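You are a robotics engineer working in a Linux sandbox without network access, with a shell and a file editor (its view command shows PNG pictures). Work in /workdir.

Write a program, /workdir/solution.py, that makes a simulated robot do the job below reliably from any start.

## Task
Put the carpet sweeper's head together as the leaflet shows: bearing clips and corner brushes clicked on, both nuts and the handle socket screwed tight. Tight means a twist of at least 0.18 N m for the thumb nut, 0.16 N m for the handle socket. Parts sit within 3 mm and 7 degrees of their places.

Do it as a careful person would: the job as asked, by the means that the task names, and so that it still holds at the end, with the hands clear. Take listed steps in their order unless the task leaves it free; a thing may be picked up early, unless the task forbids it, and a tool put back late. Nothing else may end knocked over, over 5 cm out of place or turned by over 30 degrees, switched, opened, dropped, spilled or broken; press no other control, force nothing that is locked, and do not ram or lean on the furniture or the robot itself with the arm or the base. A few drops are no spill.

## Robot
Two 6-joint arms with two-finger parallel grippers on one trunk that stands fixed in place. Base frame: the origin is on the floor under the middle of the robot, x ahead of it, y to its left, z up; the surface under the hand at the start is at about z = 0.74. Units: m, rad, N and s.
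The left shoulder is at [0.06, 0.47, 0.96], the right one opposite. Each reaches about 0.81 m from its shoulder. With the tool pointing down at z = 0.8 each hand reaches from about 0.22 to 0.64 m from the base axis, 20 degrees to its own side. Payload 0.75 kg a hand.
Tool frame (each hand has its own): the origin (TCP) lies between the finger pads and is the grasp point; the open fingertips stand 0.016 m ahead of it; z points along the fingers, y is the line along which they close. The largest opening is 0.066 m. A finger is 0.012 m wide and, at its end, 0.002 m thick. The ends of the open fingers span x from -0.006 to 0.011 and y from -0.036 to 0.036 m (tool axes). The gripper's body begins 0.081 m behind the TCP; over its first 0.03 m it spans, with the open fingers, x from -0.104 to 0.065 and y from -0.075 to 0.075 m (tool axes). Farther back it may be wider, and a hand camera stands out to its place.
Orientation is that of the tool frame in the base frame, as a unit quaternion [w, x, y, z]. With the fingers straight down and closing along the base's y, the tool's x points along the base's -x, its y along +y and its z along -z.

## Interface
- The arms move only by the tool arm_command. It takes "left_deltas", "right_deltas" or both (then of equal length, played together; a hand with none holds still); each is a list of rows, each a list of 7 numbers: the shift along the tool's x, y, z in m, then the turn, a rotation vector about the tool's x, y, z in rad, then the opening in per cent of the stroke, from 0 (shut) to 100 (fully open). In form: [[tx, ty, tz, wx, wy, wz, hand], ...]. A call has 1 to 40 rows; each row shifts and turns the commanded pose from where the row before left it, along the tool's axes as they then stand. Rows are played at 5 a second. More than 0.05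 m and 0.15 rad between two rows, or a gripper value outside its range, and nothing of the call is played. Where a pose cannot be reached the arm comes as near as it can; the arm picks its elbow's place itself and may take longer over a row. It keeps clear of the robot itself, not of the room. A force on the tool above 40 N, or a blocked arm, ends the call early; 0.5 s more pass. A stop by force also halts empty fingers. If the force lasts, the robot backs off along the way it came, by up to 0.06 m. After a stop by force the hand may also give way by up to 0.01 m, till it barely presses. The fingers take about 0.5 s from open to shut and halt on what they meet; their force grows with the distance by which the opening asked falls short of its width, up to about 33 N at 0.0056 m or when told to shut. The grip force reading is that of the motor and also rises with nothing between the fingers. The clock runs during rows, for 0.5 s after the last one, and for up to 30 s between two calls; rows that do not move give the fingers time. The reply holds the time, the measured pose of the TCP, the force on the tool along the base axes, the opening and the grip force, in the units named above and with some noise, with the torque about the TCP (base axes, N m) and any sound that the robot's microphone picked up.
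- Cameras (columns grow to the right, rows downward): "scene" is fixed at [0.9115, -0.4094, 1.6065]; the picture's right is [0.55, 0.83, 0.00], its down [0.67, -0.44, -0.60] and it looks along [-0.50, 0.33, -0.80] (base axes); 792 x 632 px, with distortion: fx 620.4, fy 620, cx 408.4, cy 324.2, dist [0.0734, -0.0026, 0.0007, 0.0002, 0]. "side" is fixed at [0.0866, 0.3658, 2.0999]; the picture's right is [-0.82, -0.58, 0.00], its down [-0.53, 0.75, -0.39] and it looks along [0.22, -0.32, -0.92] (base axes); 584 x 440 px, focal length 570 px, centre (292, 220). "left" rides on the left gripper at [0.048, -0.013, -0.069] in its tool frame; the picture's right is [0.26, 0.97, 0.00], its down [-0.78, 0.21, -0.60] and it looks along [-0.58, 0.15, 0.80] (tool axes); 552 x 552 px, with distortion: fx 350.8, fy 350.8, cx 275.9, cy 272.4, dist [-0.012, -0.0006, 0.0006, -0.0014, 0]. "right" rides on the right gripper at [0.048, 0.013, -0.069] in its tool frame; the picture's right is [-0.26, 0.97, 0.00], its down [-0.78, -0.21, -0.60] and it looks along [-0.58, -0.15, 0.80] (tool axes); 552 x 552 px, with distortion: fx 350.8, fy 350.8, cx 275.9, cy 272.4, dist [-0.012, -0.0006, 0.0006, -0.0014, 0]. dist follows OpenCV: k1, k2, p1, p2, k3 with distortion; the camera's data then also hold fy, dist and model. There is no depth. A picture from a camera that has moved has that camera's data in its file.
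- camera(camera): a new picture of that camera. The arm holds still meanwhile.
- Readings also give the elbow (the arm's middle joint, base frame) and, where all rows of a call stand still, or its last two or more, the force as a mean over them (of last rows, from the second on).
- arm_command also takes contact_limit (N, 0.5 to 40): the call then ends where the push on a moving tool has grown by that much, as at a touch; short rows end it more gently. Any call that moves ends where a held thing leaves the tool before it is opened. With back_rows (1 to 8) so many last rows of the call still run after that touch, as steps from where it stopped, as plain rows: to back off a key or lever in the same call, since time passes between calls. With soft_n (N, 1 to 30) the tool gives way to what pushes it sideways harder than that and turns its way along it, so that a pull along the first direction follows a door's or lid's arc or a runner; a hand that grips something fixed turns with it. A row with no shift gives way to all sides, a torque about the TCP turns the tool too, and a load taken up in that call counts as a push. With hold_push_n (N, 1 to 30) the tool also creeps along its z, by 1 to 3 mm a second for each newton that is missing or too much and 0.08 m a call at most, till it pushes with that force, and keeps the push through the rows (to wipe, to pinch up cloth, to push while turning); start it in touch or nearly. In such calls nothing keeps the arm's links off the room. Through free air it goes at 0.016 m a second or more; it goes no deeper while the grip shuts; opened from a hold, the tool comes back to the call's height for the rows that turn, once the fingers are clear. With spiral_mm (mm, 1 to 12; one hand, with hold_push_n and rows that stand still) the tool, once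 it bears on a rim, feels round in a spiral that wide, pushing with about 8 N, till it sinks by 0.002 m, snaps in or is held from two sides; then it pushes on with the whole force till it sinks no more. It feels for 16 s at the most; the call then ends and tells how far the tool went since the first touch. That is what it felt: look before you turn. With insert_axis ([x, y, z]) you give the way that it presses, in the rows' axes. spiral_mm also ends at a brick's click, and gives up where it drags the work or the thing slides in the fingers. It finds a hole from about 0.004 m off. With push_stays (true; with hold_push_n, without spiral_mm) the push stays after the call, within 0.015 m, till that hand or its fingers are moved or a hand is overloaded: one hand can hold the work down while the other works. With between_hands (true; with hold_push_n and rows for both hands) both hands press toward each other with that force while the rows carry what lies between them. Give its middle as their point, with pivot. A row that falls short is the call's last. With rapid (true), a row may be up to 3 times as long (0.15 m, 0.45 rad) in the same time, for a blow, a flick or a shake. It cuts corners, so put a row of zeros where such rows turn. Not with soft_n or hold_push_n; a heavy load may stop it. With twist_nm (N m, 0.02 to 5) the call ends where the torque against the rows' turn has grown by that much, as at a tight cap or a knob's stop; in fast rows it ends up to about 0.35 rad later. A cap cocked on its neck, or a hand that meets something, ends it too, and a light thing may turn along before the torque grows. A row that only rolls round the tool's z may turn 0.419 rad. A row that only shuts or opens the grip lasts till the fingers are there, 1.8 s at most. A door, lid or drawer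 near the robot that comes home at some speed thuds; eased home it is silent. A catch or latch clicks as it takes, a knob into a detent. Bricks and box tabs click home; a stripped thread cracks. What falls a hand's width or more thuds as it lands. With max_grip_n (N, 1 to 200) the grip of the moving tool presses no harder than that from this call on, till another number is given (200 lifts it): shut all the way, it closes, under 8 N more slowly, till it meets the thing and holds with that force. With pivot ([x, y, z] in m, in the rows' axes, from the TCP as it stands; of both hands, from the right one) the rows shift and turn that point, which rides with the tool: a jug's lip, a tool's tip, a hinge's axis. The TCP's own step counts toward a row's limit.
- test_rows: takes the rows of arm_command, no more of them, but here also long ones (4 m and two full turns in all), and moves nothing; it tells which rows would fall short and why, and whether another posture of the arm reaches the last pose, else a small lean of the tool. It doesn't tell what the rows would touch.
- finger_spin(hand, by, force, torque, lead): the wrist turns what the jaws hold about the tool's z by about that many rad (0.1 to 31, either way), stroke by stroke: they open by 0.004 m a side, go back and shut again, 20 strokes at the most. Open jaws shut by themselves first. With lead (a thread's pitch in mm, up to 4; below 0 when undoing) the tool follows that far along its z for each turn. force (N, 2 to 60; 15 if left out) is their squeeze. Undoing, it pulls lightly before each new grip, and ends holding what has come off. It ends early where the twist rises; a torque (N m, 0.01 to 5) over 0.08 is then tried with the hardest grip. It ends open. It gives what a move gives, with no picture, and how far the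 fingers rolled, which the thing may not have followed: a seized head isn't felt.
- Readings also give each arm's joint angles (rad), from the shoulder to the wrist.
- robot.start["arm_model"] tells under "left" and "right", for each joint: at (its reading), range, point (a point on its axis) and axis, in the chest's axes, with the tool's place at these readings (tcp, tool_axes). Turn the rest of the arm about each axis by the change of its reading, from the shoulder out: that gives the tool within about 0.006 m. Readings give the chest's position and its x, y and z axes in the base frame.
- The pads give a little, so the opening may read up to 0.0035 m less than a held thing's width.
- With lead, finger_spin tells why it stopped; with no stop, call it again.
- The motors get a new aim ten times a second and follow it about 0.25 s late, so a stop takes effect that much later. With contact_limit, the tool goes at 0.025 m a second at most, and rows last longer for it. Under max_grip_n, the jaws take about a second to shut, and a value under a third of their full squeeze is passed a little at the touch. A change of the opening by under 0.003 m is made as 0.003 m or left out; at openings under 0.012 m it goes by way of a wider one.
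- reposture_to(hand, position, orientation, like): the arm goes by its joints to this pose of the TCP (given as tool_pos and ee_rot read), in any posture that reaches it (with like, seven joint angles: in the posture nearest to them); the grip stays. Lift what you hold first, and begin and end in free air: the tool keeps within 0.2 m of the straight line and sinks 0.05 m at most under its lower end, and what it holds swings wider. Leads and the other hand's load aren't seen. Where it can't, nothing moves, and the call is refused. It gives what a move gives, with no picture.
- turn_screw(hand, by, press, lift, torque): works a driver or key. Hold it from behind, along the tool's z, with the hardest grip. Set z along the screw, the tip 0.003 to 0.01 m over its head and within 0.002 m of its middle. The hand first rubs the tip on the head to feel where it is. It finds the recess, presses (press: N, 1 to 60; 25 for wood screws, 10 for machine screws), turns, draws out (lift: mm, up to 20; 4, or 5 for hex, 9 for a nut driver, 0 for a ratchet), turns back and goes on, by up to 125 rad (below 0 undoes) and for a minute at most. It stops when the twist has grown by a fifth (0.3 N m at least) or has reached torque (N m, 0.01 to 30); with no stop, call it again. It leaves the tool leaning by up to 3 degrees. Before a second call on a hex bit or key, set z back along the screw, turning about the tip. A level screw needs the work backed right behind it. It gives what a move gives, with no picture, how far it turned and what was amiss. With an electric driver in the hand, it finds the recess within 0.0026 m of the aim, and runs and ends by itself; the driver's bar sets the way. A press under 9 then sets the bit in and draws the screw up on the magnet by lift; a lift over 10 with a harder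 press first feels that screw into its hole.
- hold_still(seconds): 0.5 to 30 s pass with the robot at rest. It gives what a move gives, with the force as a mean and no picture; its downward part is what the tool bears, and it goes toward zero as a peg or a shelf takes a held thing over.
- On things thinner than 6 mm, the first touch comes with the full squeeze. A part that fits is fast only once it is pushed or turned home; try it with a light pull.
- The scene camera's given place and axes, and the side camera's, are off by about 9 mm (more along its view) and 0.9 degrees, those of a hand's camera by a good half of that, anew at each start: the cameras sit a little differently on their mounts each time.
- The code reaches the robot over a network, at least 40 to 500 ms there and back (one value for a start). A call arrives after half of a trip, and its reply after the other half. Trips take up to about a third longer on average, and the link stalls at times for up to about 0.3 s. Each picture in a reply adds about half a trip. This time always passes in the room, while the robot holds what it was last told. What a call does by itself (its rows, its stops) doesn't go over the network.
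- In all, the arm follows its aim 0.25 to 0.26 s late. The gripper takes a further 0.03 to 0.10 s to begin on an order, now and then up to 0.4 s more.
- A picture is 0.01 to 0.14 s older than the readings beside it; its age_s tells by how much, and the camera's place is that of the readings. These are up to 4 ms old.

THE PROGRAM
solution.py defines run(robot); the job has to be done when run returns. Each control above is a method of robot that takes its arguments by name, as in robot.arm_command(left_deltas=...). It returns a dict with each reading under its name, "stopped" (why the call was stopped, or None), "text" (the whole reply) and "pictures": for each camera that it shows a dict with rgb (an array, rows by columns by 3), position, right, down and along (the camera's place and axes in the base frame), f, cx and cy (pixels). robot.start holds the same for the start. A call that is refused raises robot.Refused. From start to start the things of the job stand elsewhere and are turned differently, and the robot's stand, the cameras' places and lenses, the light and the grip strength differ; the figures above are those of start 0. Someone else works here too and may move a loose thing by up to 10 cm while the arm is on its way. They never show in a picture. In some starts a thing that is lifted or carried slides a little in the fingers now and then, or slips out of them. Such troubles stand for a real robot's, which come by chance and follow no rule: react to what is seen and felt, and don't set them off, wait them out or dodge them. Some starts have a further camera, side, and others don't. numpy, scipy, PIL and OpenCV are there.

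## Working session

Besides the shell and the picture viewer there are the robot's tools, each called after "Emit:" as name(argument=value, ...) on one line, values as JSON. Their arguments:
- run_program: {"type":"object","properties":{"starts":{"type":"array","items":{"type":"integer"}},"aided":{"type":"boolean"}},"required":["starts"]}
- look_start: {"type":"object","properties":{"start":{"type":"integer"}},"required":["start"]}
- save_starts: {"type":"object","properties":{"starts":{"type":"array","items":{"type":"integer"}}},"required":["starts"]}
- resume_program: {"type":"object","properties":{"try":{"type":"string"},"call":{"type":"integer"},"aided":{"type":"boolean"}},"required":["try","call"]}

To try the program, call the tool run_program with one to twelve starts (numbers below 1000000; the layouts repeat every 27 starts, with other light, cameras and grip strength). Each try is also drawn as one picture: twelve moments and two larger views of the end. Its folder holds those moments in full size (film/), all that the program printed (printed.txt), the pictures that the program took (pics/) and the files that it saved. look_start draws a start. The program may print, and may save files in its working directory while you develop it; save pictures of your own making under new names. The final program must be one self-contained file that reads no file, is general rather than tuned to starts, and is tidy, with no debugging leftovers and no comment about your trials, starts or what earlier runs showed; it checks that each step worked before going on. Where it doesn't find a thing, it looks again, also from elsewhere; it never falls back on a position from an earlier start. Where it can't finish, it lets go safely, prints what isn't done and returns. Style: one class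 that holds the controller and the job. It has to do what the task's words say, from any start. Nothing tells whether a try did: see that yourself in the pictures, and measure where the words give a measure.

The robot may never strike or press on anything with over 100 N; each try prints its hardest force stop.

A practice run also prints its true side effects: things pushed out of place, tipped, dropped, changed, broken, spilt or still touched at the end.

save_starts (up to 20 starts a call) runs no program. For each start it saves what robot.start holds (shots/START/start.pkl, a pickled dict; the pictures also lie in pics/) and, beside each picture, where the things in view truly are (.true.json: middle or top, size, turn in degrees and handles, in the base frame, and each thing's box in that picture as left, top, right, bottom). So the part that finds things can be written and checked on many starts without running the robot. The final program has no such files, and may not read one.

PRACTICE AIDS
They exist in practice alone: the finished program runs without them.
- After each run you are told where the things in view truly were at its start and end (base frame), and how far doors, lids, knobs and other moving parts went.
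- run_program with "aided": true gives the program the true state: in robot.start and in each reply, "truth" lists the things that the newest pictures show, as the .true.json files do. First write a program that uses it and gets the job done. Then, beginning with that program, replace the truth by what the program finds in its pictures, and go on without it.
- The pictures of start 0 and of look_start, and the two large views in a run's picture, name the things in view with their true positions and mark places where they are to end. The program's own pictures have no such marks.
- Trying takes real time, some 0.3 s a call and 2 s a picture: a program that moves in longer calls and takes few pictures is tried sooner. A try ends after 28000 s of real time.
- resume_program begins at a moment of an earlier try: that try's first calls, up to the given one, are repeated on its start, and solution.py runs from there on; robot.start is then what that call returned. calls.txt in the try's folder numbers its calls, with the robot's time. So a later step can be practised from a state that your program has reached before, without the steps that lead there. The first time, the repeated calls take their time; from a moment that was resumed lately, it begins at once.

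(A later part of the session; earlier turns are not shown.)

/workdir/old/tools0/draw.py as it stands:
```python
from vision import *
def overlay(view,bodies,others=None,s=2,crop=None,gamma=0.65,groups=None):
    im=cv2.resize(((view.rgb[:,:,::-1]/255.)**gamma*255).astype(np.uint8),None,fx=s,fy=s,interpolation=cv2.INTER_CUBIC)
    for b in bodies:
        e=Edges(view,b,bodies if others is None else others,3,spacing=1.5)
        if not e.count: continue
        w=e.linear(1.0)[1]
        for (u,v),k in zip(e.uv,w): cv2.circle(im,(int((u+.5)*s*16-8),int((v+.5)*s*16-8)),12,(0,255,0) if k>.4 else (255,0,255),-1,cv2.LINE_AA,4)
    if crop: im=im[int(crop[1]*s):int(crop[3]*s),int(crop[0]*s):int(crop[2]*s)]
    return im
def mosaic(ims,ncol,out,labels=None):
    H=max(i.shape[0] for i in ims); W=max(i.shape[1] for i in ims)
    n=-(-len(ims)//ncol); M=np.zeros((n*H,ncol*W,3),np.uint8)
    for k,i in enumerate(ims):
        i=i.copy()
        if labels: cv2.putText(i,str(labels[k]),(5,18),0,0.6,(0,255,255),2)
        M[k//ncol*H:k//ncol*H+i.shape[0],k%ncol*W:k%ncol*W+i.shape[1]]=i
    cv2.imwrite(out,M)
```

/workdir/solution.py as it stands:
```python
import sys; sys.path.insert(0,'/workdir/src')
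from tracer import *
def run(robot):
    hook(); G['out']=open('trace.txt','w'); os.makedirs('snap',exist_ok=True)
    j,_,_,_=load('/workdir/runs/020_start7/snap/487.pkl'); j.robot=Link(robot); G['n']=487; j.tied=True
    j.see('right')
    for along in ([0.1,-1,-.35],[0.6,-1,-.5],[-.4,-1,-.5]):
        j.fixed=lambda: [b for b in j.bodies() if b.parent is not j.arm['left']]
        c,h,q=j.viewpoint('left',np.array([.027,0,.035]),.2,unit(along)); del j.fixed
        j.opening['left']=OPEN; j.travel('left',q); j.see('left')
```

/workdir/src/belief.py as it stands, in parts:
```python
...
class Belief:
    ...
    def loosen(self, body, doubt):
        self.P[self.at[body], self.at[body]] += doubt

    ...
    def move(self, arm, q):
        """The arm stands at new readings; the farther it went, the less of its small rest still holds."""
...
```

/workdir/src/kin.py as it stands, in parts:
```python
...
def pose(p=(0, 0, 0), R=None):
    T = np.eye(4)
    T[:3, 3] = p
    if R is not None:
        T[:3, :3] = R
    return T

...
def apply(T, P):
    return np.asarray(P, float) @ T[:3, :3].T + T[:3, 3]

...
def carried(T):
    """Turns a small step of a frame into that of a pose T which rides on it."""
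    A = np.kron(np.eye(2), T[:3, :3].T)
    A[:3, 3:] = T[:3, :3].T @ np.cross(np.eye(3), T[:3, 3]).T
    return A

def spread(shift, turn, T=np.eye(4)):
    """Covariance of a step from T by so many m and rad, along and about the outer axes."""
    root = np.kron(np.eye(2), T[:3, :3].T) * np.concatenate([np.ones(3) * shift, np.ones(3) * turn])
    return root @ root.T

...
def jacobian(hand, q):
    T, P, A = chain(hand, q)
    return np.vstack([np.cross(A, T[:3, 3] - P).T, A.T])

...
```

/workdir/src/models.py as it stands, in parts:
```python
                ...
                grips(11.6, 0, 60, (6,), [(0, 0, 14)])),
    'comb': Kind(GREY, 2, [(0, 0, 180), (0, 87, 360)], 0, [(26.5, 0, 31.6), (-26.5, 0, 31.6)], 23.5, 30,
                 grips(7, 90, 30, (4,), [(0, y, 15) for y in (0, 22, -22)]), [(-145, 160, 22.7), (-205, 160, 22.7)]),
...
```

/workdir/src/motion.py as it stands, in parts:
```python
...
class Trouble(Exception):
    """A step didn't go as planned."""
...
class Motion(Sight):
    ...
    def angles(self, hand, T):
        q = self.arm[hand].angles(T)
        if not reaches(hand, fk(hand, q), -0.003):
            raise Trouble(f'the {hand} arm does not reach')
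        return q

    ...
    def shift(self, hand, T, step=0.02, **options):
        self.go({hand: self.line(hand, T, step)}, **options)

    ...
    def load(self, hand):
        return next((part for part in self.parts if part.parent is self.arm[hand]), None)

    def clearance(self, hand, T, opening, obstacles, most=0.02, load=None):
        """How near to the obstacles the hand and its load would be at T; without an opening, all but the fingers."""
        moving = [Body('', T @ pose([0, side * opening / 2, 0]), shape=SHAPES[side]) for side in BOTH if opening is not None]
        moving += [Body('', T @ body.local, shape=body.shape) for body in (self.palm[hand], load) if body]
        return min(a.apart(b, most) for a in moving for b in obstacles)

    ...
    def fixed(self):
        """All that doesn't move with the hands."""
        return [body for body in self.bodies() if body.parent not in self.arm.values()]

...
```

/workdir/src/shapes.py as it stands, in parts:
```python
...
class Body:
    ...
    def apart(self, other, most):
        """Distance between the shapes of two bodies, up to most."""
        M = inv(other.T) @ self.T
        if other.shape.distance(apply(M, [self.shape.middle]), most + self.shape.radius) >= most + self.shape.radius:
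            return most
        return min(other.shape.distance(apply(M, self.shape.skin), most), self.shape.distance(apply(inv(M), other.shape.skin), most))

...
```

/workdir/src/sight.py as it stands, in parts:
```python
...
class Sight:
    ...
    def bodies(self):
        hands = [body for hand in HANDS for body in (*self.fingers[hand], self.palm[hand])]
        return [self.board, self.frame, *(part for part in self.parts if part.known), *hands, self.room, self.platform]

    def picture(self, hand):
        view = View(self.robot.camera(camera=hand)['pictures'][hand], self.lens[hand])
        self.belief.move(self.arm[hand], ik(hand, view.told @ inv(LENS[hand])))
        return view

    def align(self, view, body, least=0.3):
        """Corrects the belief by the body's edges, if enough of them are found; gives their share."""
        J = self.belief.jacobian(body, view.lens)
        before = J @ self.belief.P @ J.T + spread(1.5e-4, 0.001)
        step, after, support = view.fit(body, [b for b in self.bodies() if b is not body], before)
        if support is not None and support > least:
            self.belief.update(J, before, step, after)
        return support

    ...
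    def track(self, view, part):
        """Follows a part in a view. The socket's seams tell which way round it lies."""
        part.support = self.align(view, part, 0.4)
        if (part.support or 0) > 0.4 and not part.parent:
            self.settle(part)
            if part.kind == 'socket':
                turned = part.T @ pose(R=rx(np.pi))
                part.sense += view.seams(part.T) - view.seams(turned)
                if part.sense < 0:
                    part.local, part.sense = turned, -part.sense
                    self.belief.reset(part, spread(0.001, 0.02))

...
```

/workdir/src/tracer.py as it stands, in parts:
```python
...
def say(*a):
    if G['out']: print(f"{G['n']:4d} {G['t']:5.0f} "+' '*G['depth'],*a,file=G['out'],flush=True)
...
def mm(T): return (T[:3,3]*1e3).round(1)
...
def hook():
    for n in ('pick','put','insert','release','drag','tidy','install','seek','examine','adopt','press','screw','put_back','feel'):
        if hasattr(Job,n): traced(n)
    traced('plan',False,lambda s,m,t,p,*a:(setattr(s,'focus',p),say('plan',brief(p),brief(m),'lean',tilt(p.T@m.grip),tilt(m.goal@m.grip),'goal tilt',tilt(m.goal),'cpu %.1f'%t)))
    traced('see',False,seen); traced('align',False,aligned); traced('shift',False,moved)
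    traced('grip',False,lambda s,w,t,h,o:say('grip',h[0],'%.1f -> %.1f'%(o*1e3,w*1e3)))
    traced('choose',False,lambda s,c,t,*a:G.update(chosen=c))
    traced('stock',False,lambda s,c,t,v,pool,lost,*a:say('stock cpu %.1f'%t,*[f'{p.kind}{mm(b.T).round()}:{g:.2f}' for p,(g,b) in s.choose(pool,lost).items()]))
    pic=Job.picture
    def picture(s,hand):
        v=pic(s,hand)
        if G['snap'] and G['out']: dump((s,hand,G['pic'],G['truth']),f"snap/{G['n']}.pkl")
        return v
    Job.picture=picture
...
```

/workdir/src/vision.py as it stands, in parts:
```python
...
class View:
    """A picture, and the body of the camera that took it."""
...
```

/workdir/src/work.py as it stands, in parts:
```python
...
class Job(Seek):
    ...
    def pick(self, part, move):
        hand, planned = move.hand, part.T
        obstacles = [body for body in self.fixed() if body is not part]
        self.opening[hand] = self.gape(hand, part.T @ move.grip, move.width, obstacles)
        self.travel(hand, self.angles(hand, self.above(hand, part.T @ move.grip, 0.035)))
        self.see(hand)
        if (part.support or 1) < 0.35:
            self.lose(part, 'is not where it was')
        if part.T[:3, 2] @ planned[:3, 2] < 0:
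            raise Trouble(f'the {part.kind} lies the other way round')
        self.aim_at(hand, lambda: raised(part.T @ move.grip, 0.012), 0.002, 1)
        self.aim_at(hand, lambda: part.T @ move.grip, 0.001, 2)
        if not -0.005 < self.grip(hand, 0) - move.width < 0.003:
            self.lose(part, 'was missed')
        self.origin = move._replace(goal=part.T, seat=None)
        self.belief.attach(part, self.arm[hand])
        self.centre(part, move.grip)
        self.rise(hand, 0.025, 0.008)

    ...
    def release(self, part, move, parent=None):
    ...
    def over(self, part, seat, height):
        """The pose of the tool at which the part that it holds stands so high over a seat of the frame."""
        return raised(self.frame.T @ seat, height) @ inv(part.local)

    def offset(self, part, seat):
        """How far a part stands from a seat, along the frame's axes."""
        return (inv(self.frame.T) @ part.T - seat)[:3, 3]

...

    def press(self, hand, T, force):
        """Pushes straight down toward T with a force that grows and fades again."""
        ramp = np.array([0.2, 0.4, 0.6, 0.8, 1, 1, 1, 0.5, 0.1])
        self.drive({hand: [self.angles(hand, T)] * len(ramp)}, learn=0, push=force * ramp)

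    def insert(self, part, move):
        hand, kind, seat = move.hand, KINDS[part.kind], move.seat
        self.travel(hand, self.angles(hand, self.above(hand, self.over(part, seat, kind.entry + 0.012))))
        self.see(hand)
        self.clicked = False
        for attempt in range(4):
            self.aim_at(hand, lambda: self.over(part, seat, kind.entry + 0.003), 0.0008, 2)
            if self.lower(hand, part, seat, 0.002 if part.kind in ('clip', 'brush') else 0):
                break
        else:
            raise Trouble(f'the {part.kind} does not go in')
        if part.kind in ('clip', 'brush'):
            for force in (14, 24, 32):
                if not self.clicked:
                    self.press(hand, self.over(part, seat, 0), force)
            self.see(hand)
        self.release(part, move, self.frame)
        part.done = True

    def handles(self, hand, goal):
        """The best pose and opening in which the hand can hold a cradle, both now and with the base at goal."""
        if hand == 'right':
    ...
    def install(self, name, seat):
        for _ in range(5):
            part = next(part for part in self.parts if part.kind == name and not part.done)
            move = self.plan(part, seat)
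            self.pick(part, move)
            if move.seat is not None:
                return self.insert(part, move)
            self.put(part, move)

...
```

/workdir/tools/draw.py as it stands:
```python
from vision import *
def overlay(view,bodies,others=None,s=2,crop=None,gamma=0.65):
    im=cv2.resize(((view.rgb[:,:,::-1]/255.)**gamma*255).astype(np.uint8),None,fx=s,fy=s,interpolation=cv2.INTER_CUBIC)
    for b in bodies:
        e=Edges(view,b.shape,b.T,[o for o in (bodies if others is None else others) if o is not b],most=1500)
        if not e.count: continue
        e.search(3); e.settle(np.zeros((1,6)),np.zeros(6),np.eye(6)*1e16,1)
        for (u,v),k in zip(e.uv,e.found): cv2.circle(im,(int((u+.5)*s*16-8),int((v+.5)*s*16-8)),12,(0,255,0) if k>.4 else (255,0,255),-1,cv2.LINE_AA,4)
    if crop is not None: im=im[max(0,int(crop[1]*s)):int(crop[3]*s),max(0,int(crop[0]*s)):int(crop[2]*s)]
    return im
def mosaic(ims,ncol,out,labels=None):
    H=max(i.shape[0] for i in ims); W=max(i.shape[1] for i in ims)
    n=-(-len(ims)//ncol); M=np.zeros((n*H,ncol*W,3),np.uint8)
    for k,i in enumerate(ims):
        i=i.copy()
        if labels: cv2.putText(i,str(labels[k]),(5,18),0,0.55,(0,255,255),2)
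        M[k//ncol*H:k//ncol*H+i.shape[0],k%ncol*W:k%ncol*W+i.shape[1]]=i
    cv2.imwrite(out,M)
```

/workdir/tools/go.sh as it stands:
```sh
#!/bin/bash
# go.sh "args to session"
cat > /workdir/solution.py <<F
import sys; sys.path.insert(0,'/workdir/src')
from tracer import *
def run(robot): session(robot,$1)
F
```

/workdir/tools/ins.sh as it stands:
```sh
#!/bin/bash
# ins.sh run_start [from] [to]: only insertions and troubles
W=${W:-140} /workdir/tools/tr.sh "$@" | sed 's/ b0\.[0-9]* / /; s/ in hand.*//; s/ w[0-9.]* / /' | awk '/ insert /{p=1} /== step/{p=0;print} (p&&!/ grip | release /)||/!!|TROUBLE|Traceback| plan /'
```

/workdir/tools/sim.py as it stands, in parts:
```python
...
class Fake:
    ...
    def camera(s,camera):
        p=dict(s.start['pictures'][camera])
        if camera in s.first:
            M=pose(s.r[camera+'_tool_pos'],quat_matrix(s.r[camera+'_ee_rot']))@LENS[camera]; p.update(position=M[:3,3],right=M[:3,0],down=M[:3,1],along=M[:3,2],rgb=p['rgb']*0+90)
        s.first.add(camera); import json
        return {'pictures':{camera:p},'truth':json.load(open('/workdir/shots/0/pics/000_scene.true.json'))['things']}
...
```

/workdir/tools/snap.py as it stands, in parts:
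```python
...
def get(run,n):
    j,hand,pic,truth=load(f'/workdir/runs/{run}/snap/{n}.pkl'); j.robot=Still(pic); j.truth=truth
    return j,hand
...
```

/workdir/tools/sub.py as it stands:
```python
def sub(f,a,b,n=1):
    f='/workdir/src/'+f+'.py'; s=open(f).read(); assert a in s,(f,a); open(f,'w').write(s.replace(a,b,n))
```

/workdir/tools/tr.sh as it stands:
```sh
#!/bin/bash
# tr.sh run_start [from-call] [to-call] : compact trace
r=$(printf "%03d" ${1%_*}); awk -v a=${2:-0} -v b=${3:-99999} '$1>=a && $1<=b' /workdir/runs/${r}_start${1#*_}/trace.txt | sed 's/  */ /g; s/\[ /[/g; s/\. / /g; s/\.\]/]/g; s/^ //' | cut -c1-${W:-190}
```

```bash
cd /workdir; PYTHONPATH=tools python - <<'E'
from sub import sub
sub('sight','''        view = View(self.robot.camera(camera=hand)['pictures'][hand], self.lens[hand])
        self.belief.move(self.arm[hand], ik(hand, view.told @ inv(LENS[hand])))
        return view
''','''        return View(self.robot.camera(camera=hand)['pictures'][hand], self.lens[hand])
''')
sub('sight','''    def align(self, view, body, least=0.3):
        """Corrects the belief by the body's edges, if enough of them are found; gives their share."""
        J = self.belief.jacobian(body, view.lens)
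        before = J @ self.belief.P @ J.T + spread(1.5e-4, 0.001)
        step, after, support = view.fit(body, [b for b in self.bodies() if b is not body], before)
''','''    def align(self, view, body, least=0.3, slack=None):
        """Corrects the belief by the body's edges, if enough of them are found; gives their share.

        With slack, the body may have been moved by about that much, if that fits clearly better.
        """
        J, others = self.belief.jacobian(body, view.lens), [b for b in self.bodies() if b is not body]
        before = J @ self.belief.P @ J.T + spread(1.5e-4, 0.001)
        step, after, support = view.fit(body, others, before)
        if slack is not None and support is not None:
            moved = view.fit(body, others, before + slack)
            if (moved[2] or 0) > max(support + 0.04, least):
                self.belief.loosen(body, slack)
                before, (step, after, support) = before + slack, moved
''')
sub('sight','''        part.support = self.align(view, part, 0.4)
        if (part.support''','''        slack = None
        if part.parent in self.arm.values():
            slack = carried(part.local) @ spread([0.003, 2e-4, 0.003], [0.01, 0.12, 0.01]) @ carried(part.local).T
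        elif part is self.focus:
            slack = spread([0.003, 0.003, 0.001], [0.03, 0.03, 0.08], part.T)
        part.support = self.align(view, part, 0.4, slack)
        if (part.support''')
sub('sight',"self.clicked = False","self.clicked, self.focus = False, None")
sub('models',"[(26.5, 0, 31.6), (-26.5, 0, 31.6)], 23.5, 30","[(26.5, 0, 37.8), (-26.5, 0, 37.8)], 17.2, 30")
sub('work',"        hand, planned = move.hand, part.T\n","        hand, planned, self.focus = move.hand, part.T, part\n")
s=open('src/work.py').read(); a=s.index("    def offset("); b=s.index("    def press(")
s=s[:a]+'''    def offsets(self, part, seat):
        """How far each corner of a part stands from its place on a seat, along the frame's axes."""
        return apply(inv(self.frame.T) @ part.T - seat, part.shape.corners)

    def height(self, part, seat):
        return self.offsets(part, seat)[:, 2].max()

    def feel(self, hand, part, seat, start, radius):
        """Lets the part down a little from a height while it circles about its line, so that it finds its way in."""
        share = np.linspace(0, 1, 30)
        spiral = radius * np.minimum(share / 0.4, (1 - share) / 0.1).clip(0, 1) * np.exp(8j * np.pi * share)
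        path = [pose([p.real, p.imag, 0]) @ self.over(part, seat, start - 0.005 * s) for p, s in zip(spiral, share)]
        self.go({hand: [self.angles(hand, T) for T in path]}, learn=0)

    def lower(self, hand, part, seat, end):
        """Lets the part down to a height over its seat, bit by bit; False if it stays caught on the way."""
        radii = [0.003, 0.002]
        while (height := self.offsets(part, seat)[:, 2].mean()) > end + 0.001:
            goal = max(height - 0.007, end - 0.002)
            self.shift(hand, self.over(part, seat, goal), 0.004, learn=0)
            if self.offsets(part, seat)[:, 2].mean() > (height + goal) / 2:
                self.see(hand)
                if self.height(part, seat) < end + 0.002:
                    break
                if not radii:
                    return False
                self.feel(hand, part, seat, self.height(part, seat), radii.pop())
        return True

'''+s[b:]
open('src/work.py','w').write(s)
sub('work','''0.0008, 2)
''','''0.0008, 2)
            if part.kind in ('comb', 'hood', 'yoke'):
                self.feel(hand, part, seat, kind.entry + 0.0005, 0.0014 + 0.0005 * attempt)
                self.see(hand)
                if self.height(part, seat) > kind.entry - 0.0012:
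                    continue
''')
sub('work','''        self.release(part, move, self.frame)
        part.done = True
''','''        self.release(part, move, self.frame)
        if np.abs(self.offsets(part, seat)[:, 2]).max() > 0.0025:
            raise Trouble(f'the {part.kind} does not sit right')
        part.done = True
''')
sub('work',"            part = next(part for part in self.parts if part.kind == name and not part.done)\n","            part = min((part for part in self.parts if part.kind == name and not part.done), key=lambda part: math.dist(part.T[:3, 3], seat[:3, 3]))\n")
sub('tracer',"(setattr(s,'focus',p),say(","(say(")
E
tools/go.sh "resume=(20,12),until=18"; grep -n "told" src/*.py
```

```text
src/tracer.py:54:            if not getattr(e,'told',0): say('TROUBLE',e); e.told=1
src/vision.py:33:        self.told = pose(picture['position'], rot(rotvec(np.array([picture[k] for k in ('right', 'down', 'along')]).T)))
```

Emit:
resume_program(try="020_start7", call=466, aided=true)

```text
start 7: the program ran to its end; ended at 1623 s after 437 calls; force stops 0; side effects: sweep comb1 is still touched; sweep pan1 is still touched; picture: runs/022_start7/film.png
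truly, at the start (base frame, m): brush roller middle [0.67, -0.285, 0.773], turned 0.0 degrees; sweeper wheel middle [0.579, -0.195, 0.773], turned 0.0 degrees; sweeper wheel middle [0.579, -0.253, 0.773], turned 0.0 degrees; fluff pan middle [0.472, 0.365, 0.771], turned -90.0 degrees; brush comb middle [0.465, 0.185, 0.771], turned -90.0 degrees; sweeper wheel middle [0.579, -0.311, 0.773], turned 0.0 degrees; sweeper wheel middle [0.579, -0.369, 0.773], turned 0.0 degrees; fluff pan middle [0.402, 0.365, 0.771], turned -90.0 degrees; brush comb middle [0.405, 0.185, 0.771], turned -90.0 degrees; sweeper hood middle [0.686, 0.376, 0.771], turned 90.0 degrees; handle yoke middle [0.465, -0.035, 0.775], turned 0.0 degrees; bearing clip middle [0.521, -0.265, 0.752], turned -59.0 degrees; corner brush middle [0.414, -0.386, 0.759], turned -91.0 degrees; thumb nut middle [0.489, 0.085, 0.755], turned -81.0 degrees; bearing clip middle [0.527, -0.228, 0.752], turned -87.0 degrees; corner brush middle [0.405, -0.274, 0.759], turned 12.0 degrees
truly, at the end (base frame, m): brush roller middle [0.442, -0.148, 0.775], turned -6.0 degrees; sweeper wheel middle [0.482, -0.069, 0.775], turned -6.0 degrees; sweeper wheel middle [0.464, -0.237, 0.775], turned -6.0 degrees; fluff pan middle [0.493, -0.155, 0.783], turned -96.0 degrees; brush comb middle [0.467, -0.152, 0.785], turned 84.0 degrees; sweeper wheel middle [0.418, -0.062, 0.775], turned 174.0 degrees; sweeper wheel middle [0.401, -0.231, 0.775], turned -7.0 degrees; fluff pan middle [0.389, -0.147, 0.8], turned 84.0 degrees; brush comb middle [0.415, -0.147, 0.792], turned -96.0 degrees; sweeper hood middle [0.49, 0.173, 0.772], turned 84.0 degrees; handle yoke middle [0.291, -0.194, 0.775], turned -6.0 degrees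; bearing clip middle [0.448, -0.078, 0.79], turned -95.0 degrees; corner brush middle [0.258, -0.445, 0.759], turned -172.0 degrees; thumb nut middle [0.327, -0.077, 0.755], turned -87.0 degrees; bearing clip middle [0.434, -0.221, 0.79], turned 85.0 degrees; corner brush middle [0.265, -0.366, 0.759], turned -108.0 degrees
Setback: the comb does not go in.
Setback: the comb does not go in.
Setback: the comb does not go in.
Setback: the comb does not go in.
Setback: the comb does not go in.
Setback: the comb does not go in.
```

```bash
cd /workdir; tools/ins.sh 22_7 | head -130
```

```text
466 0 plan comb@[-145 160 22]t1 r>[27 0 38]SEAT lean 1 0 goal tilt 0 cpu 0.1
474 757 insert comb@[-145 160 52]t1 r>[27 0 38]SEAT
476 765 see r f0.55 comb s0.66 err [1.3 1.4 41 ] [3.8 -0.2 0.1]
477 767 shift r miss [0.5 -0 -1.1] F [-7 -8 1] [0.4 0.1 19 ] [0.3 -0 -0.2]
478 767 see r f0.66 comb s0.61 err [0.2 -0.1 18.6] [0.8 -0 -0.1]
479 769 shift r miss [0.3 0 -1.3] F [-10 -10 1] [0.2 0.2 18.8] [0.3 0.1 -0.1]
480 769 see r f0.71 comb s0.63 err [0.1 0 18.8] [0.6 0.1 -0.1]
480 769 feel right comb@[27 0 57]t1 [26 0 38] 0.0177 0.0014
482 776 see r f0.61 comb s0.73 err [-0.1 -0.6 11.8] [0.3 0.1 0.2]
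483 778 shift r miss [0.4 0.4 0.5] F [-4 -4 3] [0.3 0.5 5.2] [0.3 0.1 -0.1]
484 780 shift r miss [-0.3 1.3 2.1] F [2 2 10] [-0 1.5 0.1] [0.3 -0.4 0.2]
486 783 shift r miss [-0 0.8 1.3] F [0 0 -5] 
487 783 see r f0.64 comb s0.85 err [0.1 0.4 -0 ] [-0.1 0 0.2] pan:0.12
487 783 == step 13 call 487
487 783 plan comb@[-205 160 23]t0 r>[-26 0 38]SEAT lean 0 0 goal tilt 0 cpu 0.1
495 794 insert comb@[-205 160 53]t0 r>[-26 0 38]SEAT
497 798 see r f0.63 comb s0.73 err [0 1 43.3] [-0.4 0.1 0.5]
498 800 shift r miss [0.2 0.6 -1.1] F [0 1 4] [0.3 0.6 19.1] [-0 -0.2 0.2]
499 800 see r f0.64 comb s0.76 err [0.3 0.8 19.3] [-0.1 -0.2 0.2]
500 802 shift r miss [0.8 0.3 -0.2] F [8 7 -3] [0.8 0.3 20 ] [-0 -0.1 0.4]
501 802 see r f0.61 comb s0.76 err [0.9 0.6 20.3] [-0.2 -0.1 0.3]
501 802 feel right comb@[-25 1 58]t0 [-26 0 38] 0.0177 0.0014
503 810 see r f0.54 comb s0.72 err [-0.1 1 12.2] [0.1 0.2 -0.1]
504 812 shift r miss [-0.2 0.1 -0.3] F [1 2 3] [-0.2 0.2 4.9] [0.2 0.1 -0.2]
505 814 shift r miss [0.3 0.5 6 ] F [-4 -2 15] [0.3 0.6 4.1] [0.2 -0.1 -0 ]
506 814 see r f0.54 comb s0.68 err [0.4 0.7 3.9] [0.3 0.1 -0.1]
506 814 feel right comb@[-26 1 42]t0 [-26 0 38] 0.0042 0.0020
508 822 shift r miss [0.8 0.8 5.1] F [2 2 18] [1 0.9 3.2] [0.4 -0.3 -0.1]
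509 822 see r f0.52 comb s0.69 err [0.5 0.8 2.6] [0.4 1.4 -0.2]
509 822 feel right comb@[-26 1 40]t1 [-26 0 38] 0.0031 0.0030
511 831 shift r miss [1 0.9 4.8] F [-1 -1 15] [1.1 1.1 2.9] [0.4 -0.2 0 ]
512 831 see r f0.59 comb s0.69 err [0.6 1.2 3 ] [-0.2 1.9 -0.1]
513 833 shift r miss [-2.3 -0.3 -9.7] F [9 9 -10] [-2.5 -0.6 10.3] [-0.5 0.6 -0.1]
514 833 see r f0.19 comb s0.67 err [-2.5 -0.2 9.3] [-0.5 0.8 -0.1]
515 835 shift r miss [-1.7 -1.6 -6.8] F [-0 0 -12] [-2.2 -1.9 13.2] [-0.6 0.9 0.4]
516 835 see r f0.08 comb s0.72 err [-2 -1.2 12.8] [-0.4 0.8 0.5]
516 835 feel right comb@[-28 -1 51]t1 [-26 0 38] 0.0177 0.0019
518 843 see r f0.24 comb s0.74 err [-0.5 0.3 10.9] [-0.8 0.3 0.2]
519 845 shift r miss [0.1 1.1 2.9] F [0 0 10] [0.1 1.1 6.9] [0.1 0.1 0 ]
520 847 shift r miss [0.3 1.1 6.8] F [-2 -0 19] [0.4 1.2 6.8] [0.2 -0.1 -0 ]
521 847 see r f0.31 comb s0.77 err [0.5 2.6 6.9] [-0.2 0.2 -0.1]
521 847 feel right comb@[-26 3 45]t0 [-26 0 38] 0.0071 0.0020
523 856 shift r miss [0.9 2.2 6.5] F [1 2 18] [1.1 2.6 7.2] [0.8 -0.3 -0 ]
524 856 see r f0.30 comb s0.68 err [1 2.8 7 ] [0.7 -0 -0 ]
524 856 feel right comb@[-25 3 45]t1 [-26 0 38] 0.0078 0.0030
526 865 shift r miss [0.3 1.9 6.2] F [-0 0 18] [0.6 2.2 6.9] [0.7 -0.4 -0 ]
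527 865 see r f0.19 comb s0.73 err [0.2 1.7 6.3] [-1 1.2 -0.4]
528 867 shift r miss [-0.3 1 0 ] F [7 8 -3] [-0.3 1.1 20.3] [0.2 0 0.2]
529 867 see r f0.30 comb s0.69 err [-0.1 0.8 20.9] [-0.4 -0 0.1]
530 868 shift r miss [0.1 0.4 1.2] F [7 8 -1] [0.1 0.6 21.5] [0.2 -0.2 0.1]
531 868 see r f0.22 comb s0.69 err [0.1 0.3 21.7] [-0.2 -0.1 -0 ]
531 868 feel right comb@[-26 1 60]t0 [-26 0 38] 0.0177 0.0024
533 876 see r f0.21 comb s0.64 err [0.6 -0.8 12.7] [-0.1 -0.2 0.4]
534 878 shift r miss [0.9 0.7 3.3] F [-1 0 10] [0.8 0.7 9.1] [0.1 -0.5 0.8]
535 880 shift r miss [1.2 1.1 5.7] F [-2 -3 15] [1.1 1.3 8 ] [0.2 -0.6 0.9]
536 880 see r f0.20 comb s0.66 err [0.6 2.6 6.6] [-1.8 -0.1 1.8]
536 880 feel right comb@[-26 3 44]t2 [-26 0 38] 0.0087 0.0020
538 889 shift r miss [1.6 2 6.7] F [-1 -1 18] [1.4 2.2 7.9] [0.4 -0.8 1.4]
539 889 see r f0.18 comb s0.66 err [1.6 4.7 5.3] [-1.5 -1.3 1.9]
539 889 feel right comb@[-24 5 43]t2 [-26 0 38] 0.0071 0.0030
541 898 shift r miss [1.5 3.9 6.7] F [1 2 20] [1.2 4.2 6.7] [0.5 -1.2 1.7]
542 898 see r f0.26 comb s0.67 err [1.7 5.7 5.1] [-1.1 -1.3 1.7]
543 900 shift r miss [0 1.6 -4.9] F [9 8 -10] [-0.4 1.6 15.3] [-0 -0.2 1 ]
544 900 see r f0.15 comb s0.64 err [0.8 2.2 15.3] [2.8 -2.2 1.3]
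545 902 shift r miss [2.3 -1.8 -0.4] F [-5 -6 -1] [2.4 -1.8 19.8] [-0.1 -0.4 0.3]
546 902 see r f0.18 comb s0.53 err [2 1.5 25.3] [9.7 -1.2 1.3]
546 902 feel right comb@[-24 2 63]t10 [-26 0 38] 0.0177 0.0029
548 910 see r f0.17 comb s0.48 err [-0.8 2.4 15.6] [2.7 -0.4 0.7]
548 910 TROUBLE the comb does not go in
549 912 shift r miss [0.1 0.4 -0.6] F [-1 -1 -6] [-0.7 2.7 45 ] [2.6 -0.5 0.9]
549 912 put comb@[-27 3 83]t3 r>[-205 160 23]
551 916 see r f0.21 comb s0.50 [-206.7 159.3 58.2] t6
552 918 shift r miss [0.7 0 2.7] F [-5 -18 5] 
553 918 see r f0.20 comb s0.51 [-204.4 161.5 36.4] t9
554 921 shift r miss [0.6 -0.7 2.2] F [-5 -18 6] 
556 924 shift r miss [0.2 0.5 0.7] F [0 -0 -4] 
557 924 see r f0.27 comb s0.71 [-205.1 159 22.7] t4
557 924 seek None
557 924 install comb [-26 0 38]
557 924 plan comb@[-205 159 23]t4 l>[-145 160 23] lean 17 15 goal tilt 0 cpu 0.1
557 924 pick comb@[-205 159 23]t4 l>[-145 160 23]
560 934 see l f0.00 comb s0.71 [-203.6 158.7 21.1] t8
561 936 shift l miss [0.7 -0.1 0.3] F [0 -3 3] 
562 936 see l f0.00 comb s0.69 [-203.5 158 19.6] t8
563 938 shift l miss [-0.5 1.9 -0.3] F [-4 8 3] 
564 938 see l f0.00 comb s0.66 [-203.5 157.7 19.1] t8
565 939 shift l miss [0.5 1.1 -0.4] F [-3 8 2] 
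566 939 see l f0.00 comb s0.67 [-203.4 157.6 18.8] t8
568 943 shift l miss [-1.4 -0.6 0.3] F [0 0 -6] 
568 943 put comb@[-205 157 54]t8 l>[-145 160 23]
570 944 see l f0.24 comb s0.66 [-147.9 163.1 48.1] t1
571 946 shift l miss [-0 -0.7 0.3] F [-5 5 3] 
572 946 see l f0.21 comb s0.67 [-145.1 159.4 27.5] t0
573 948 shift l miss [0.6 -0.8 0.7] F [-2 4 3] 
575 952 shift l miss [-0.1 0.8 0.2] F [-1 1 -5] 
576 952 see l f0.22 comb s0.71 [-145.1 159.6 20.9] t1
576 952 plan comb@[-145 160 21]t1 r>[-26 0 38]SEAT lean 1 0 goal tilt 0 cpu 0.1
576 952 pick comb@[-145 160 21]t1 r>[-26 0 38]SEAT
579 961 see r f0.33 comb s0.81 [-145.2 159.2 20.2] t1
580 963 shift r miss [-0.1 -0.5 -0.7] F [2 2 3] 
581 963 see r f0.23 comb s0.79 [-145.3 158.9 19.2] t1
582 965 shift r miss [-0.1 -0.7 -1 ] F [0 -0 4] 
583 965 see r f0.19 comb s0.81 [-145.3 158.5 18.4] t1
585 969 shift r miss [-0.4 0.5 1.3] F [1 -0 -5] 
585 969 insert comb@[-146 159 50]t1 r>[-26 0 38]SEAT
587 977 see r f0.21 comb s0.67 err [1.2 -1.1 46.1] [-2.4 0.1 0.2]
588 979 shift r miss [5.5 -0.8 4.8] F [4 1 9] [5.5 -0.7 24.8] [0.2 -0.6 -0.6]
589 979 see r f0.31 comb s0.63 err [5.5 -0.6 25.1] [1.1 -0.7 -0.8]
590 981 shift r miss [5 -0.5 4.5] F [7 -1 8] [5.1 -0.1 24.4] [0.8 -0.9 -0.7]
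591 981 see r f0.25 comb s0.65 err [5.1 -0 24.6] [1.4 -0.9 -0.7]
591 981 feel right comb@[-21 0 62]t2 [-26 0 38] 0.0177 0.0014
593 988 see r f0.28 comb s0.64 err [5.7 1.6 17.5] [7.4 -1.8 -2 ]
594 990 shift r miss [5.6 2 5.5] F [-3 -6 3] [5.7 2.4 25.2] [1.1 -1.2 -0.9]
595 990 see r f0.37 comb s0.71 err [5.7 1.8 25.6] [1.6 -1.3 -1.1]
596 992 shift r miss [4.9 1.2 6.6] F [7 3 1] [5 1.6 26.3] [1.1 -1.5 -1 ]
597 992 see r f0.26 comb s0.72 err [5.2 1.4 26.2] [1.4 -1.5 -1 ]
597 992 feel right comb@[-21 2 64]t2 [-26 0 38] 0.0177 0.0019
599 999 see r f0.38 comb s0.71 err [5.7 -1.3 16.8] [6.2 -1.1 -2.7]
600 1001 shift r miss [6.2 -0.5 5.4] F [-3 -9 4] [6.2 -0.1 25.1] [0.8 -1.3 -1 ]
601 1001 see r f0.30 comb s0.73 err [6.4 0.3 24.5] [1 -1 -0.8]
602 1003 shift r miss [4.8 0.6 6.3] F [11 7 -1] [5 0.9 26.1] [0.8 -1.2 -0.6]
603 1003 see r f0.29 comb s0.76 err [5.5 -1.2 25.4] [1.1 -1 0 ]
603 1003 feel right comb@[-21 -1 63]t1 [-26 0 38] 0.0177 0.0024
605 1010 see r f0.33 comb s0.72 err [6.3 -0.2 16.4] [5.9 -1.2 -2.7]
606 1012 shift r miss [5.7 0.3 5.7] F [-3 -9 4] [5.9 0.6 25.4] [0.9 -1.7 -0.9]
607 1012 see r f0.28 comb s0.68 err [6.6 0.4 25.1] [0.3 -1.6 0 ]
608 1014 shift r miss [3.4 0.8 6.4] F [12 11 -0] [3.6 1.1 26.2] [0.6 -1.2 -0.6]
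609 1014 see r f0.28 comb s0.69 err [3.7 0.8 26.3] [0.4 -1.2 -0.3]
609 1014 feel right comb@[-22 1 64]t1 [-26 0 38] 0.0177 0.0029
611 1021 see r f0.25 comb s0.73 err [5.8 1.5 16 ] [6.9 -1.2 -1.8]
```

```bash
cd /workdir; cat > /tmp/c.py <<'E'
import sys; sys.path[:0]=['/workdir/src','/workdir/tools']
from snap import *
for n in (482,506,512):
  j,h=get('022_start7',n); j.see(h); p=j.load(h); a=j.arm[h]
  print(mm(p.T),mm(a.T),mm(p.local))
  for b in j.fixed():
    c=j.clearance(h,a.T,.007,[b]); d=p.apart(b,.02)
    if c<.012: print('  ',b.kind,mm(b.T),'hand %.1f comb %.1f'%(c*1e3,d*1e3))
E
OMP_NUM_THREADS=1 python /tmp/c.py; OMP_NUM_THREADS=1 python tools/snap.py -n 2 -s 640 22_7:487,506,514,521
```

```text
[26.8 -0.2 49.6] [26.8 26.7 77.2] [24.6  0.1 29.7]
   pan [53.6 -0.1 34.5] hand 10.6 comb 5.6
[-25.6   1.1  41.7] [-25.8 -19.5  67.9] [-20.2   0.2  26.5]
   roller [ 1.3  1.9 26.8] hand 11.4 comb 5.6
   pan [-50.1   2.5  35. ] hand 7.6 comb 2.9
[-25.5   1.6  40.8] [-25.4 -18.7  67.5] [-19.9   1.2  27. ]
   roller [ 1.3  1.9 26.8] hand 10.2 comb 5.8
   pan [-50.1   2.5  35. ] hand 7.1 comb 2.2
```

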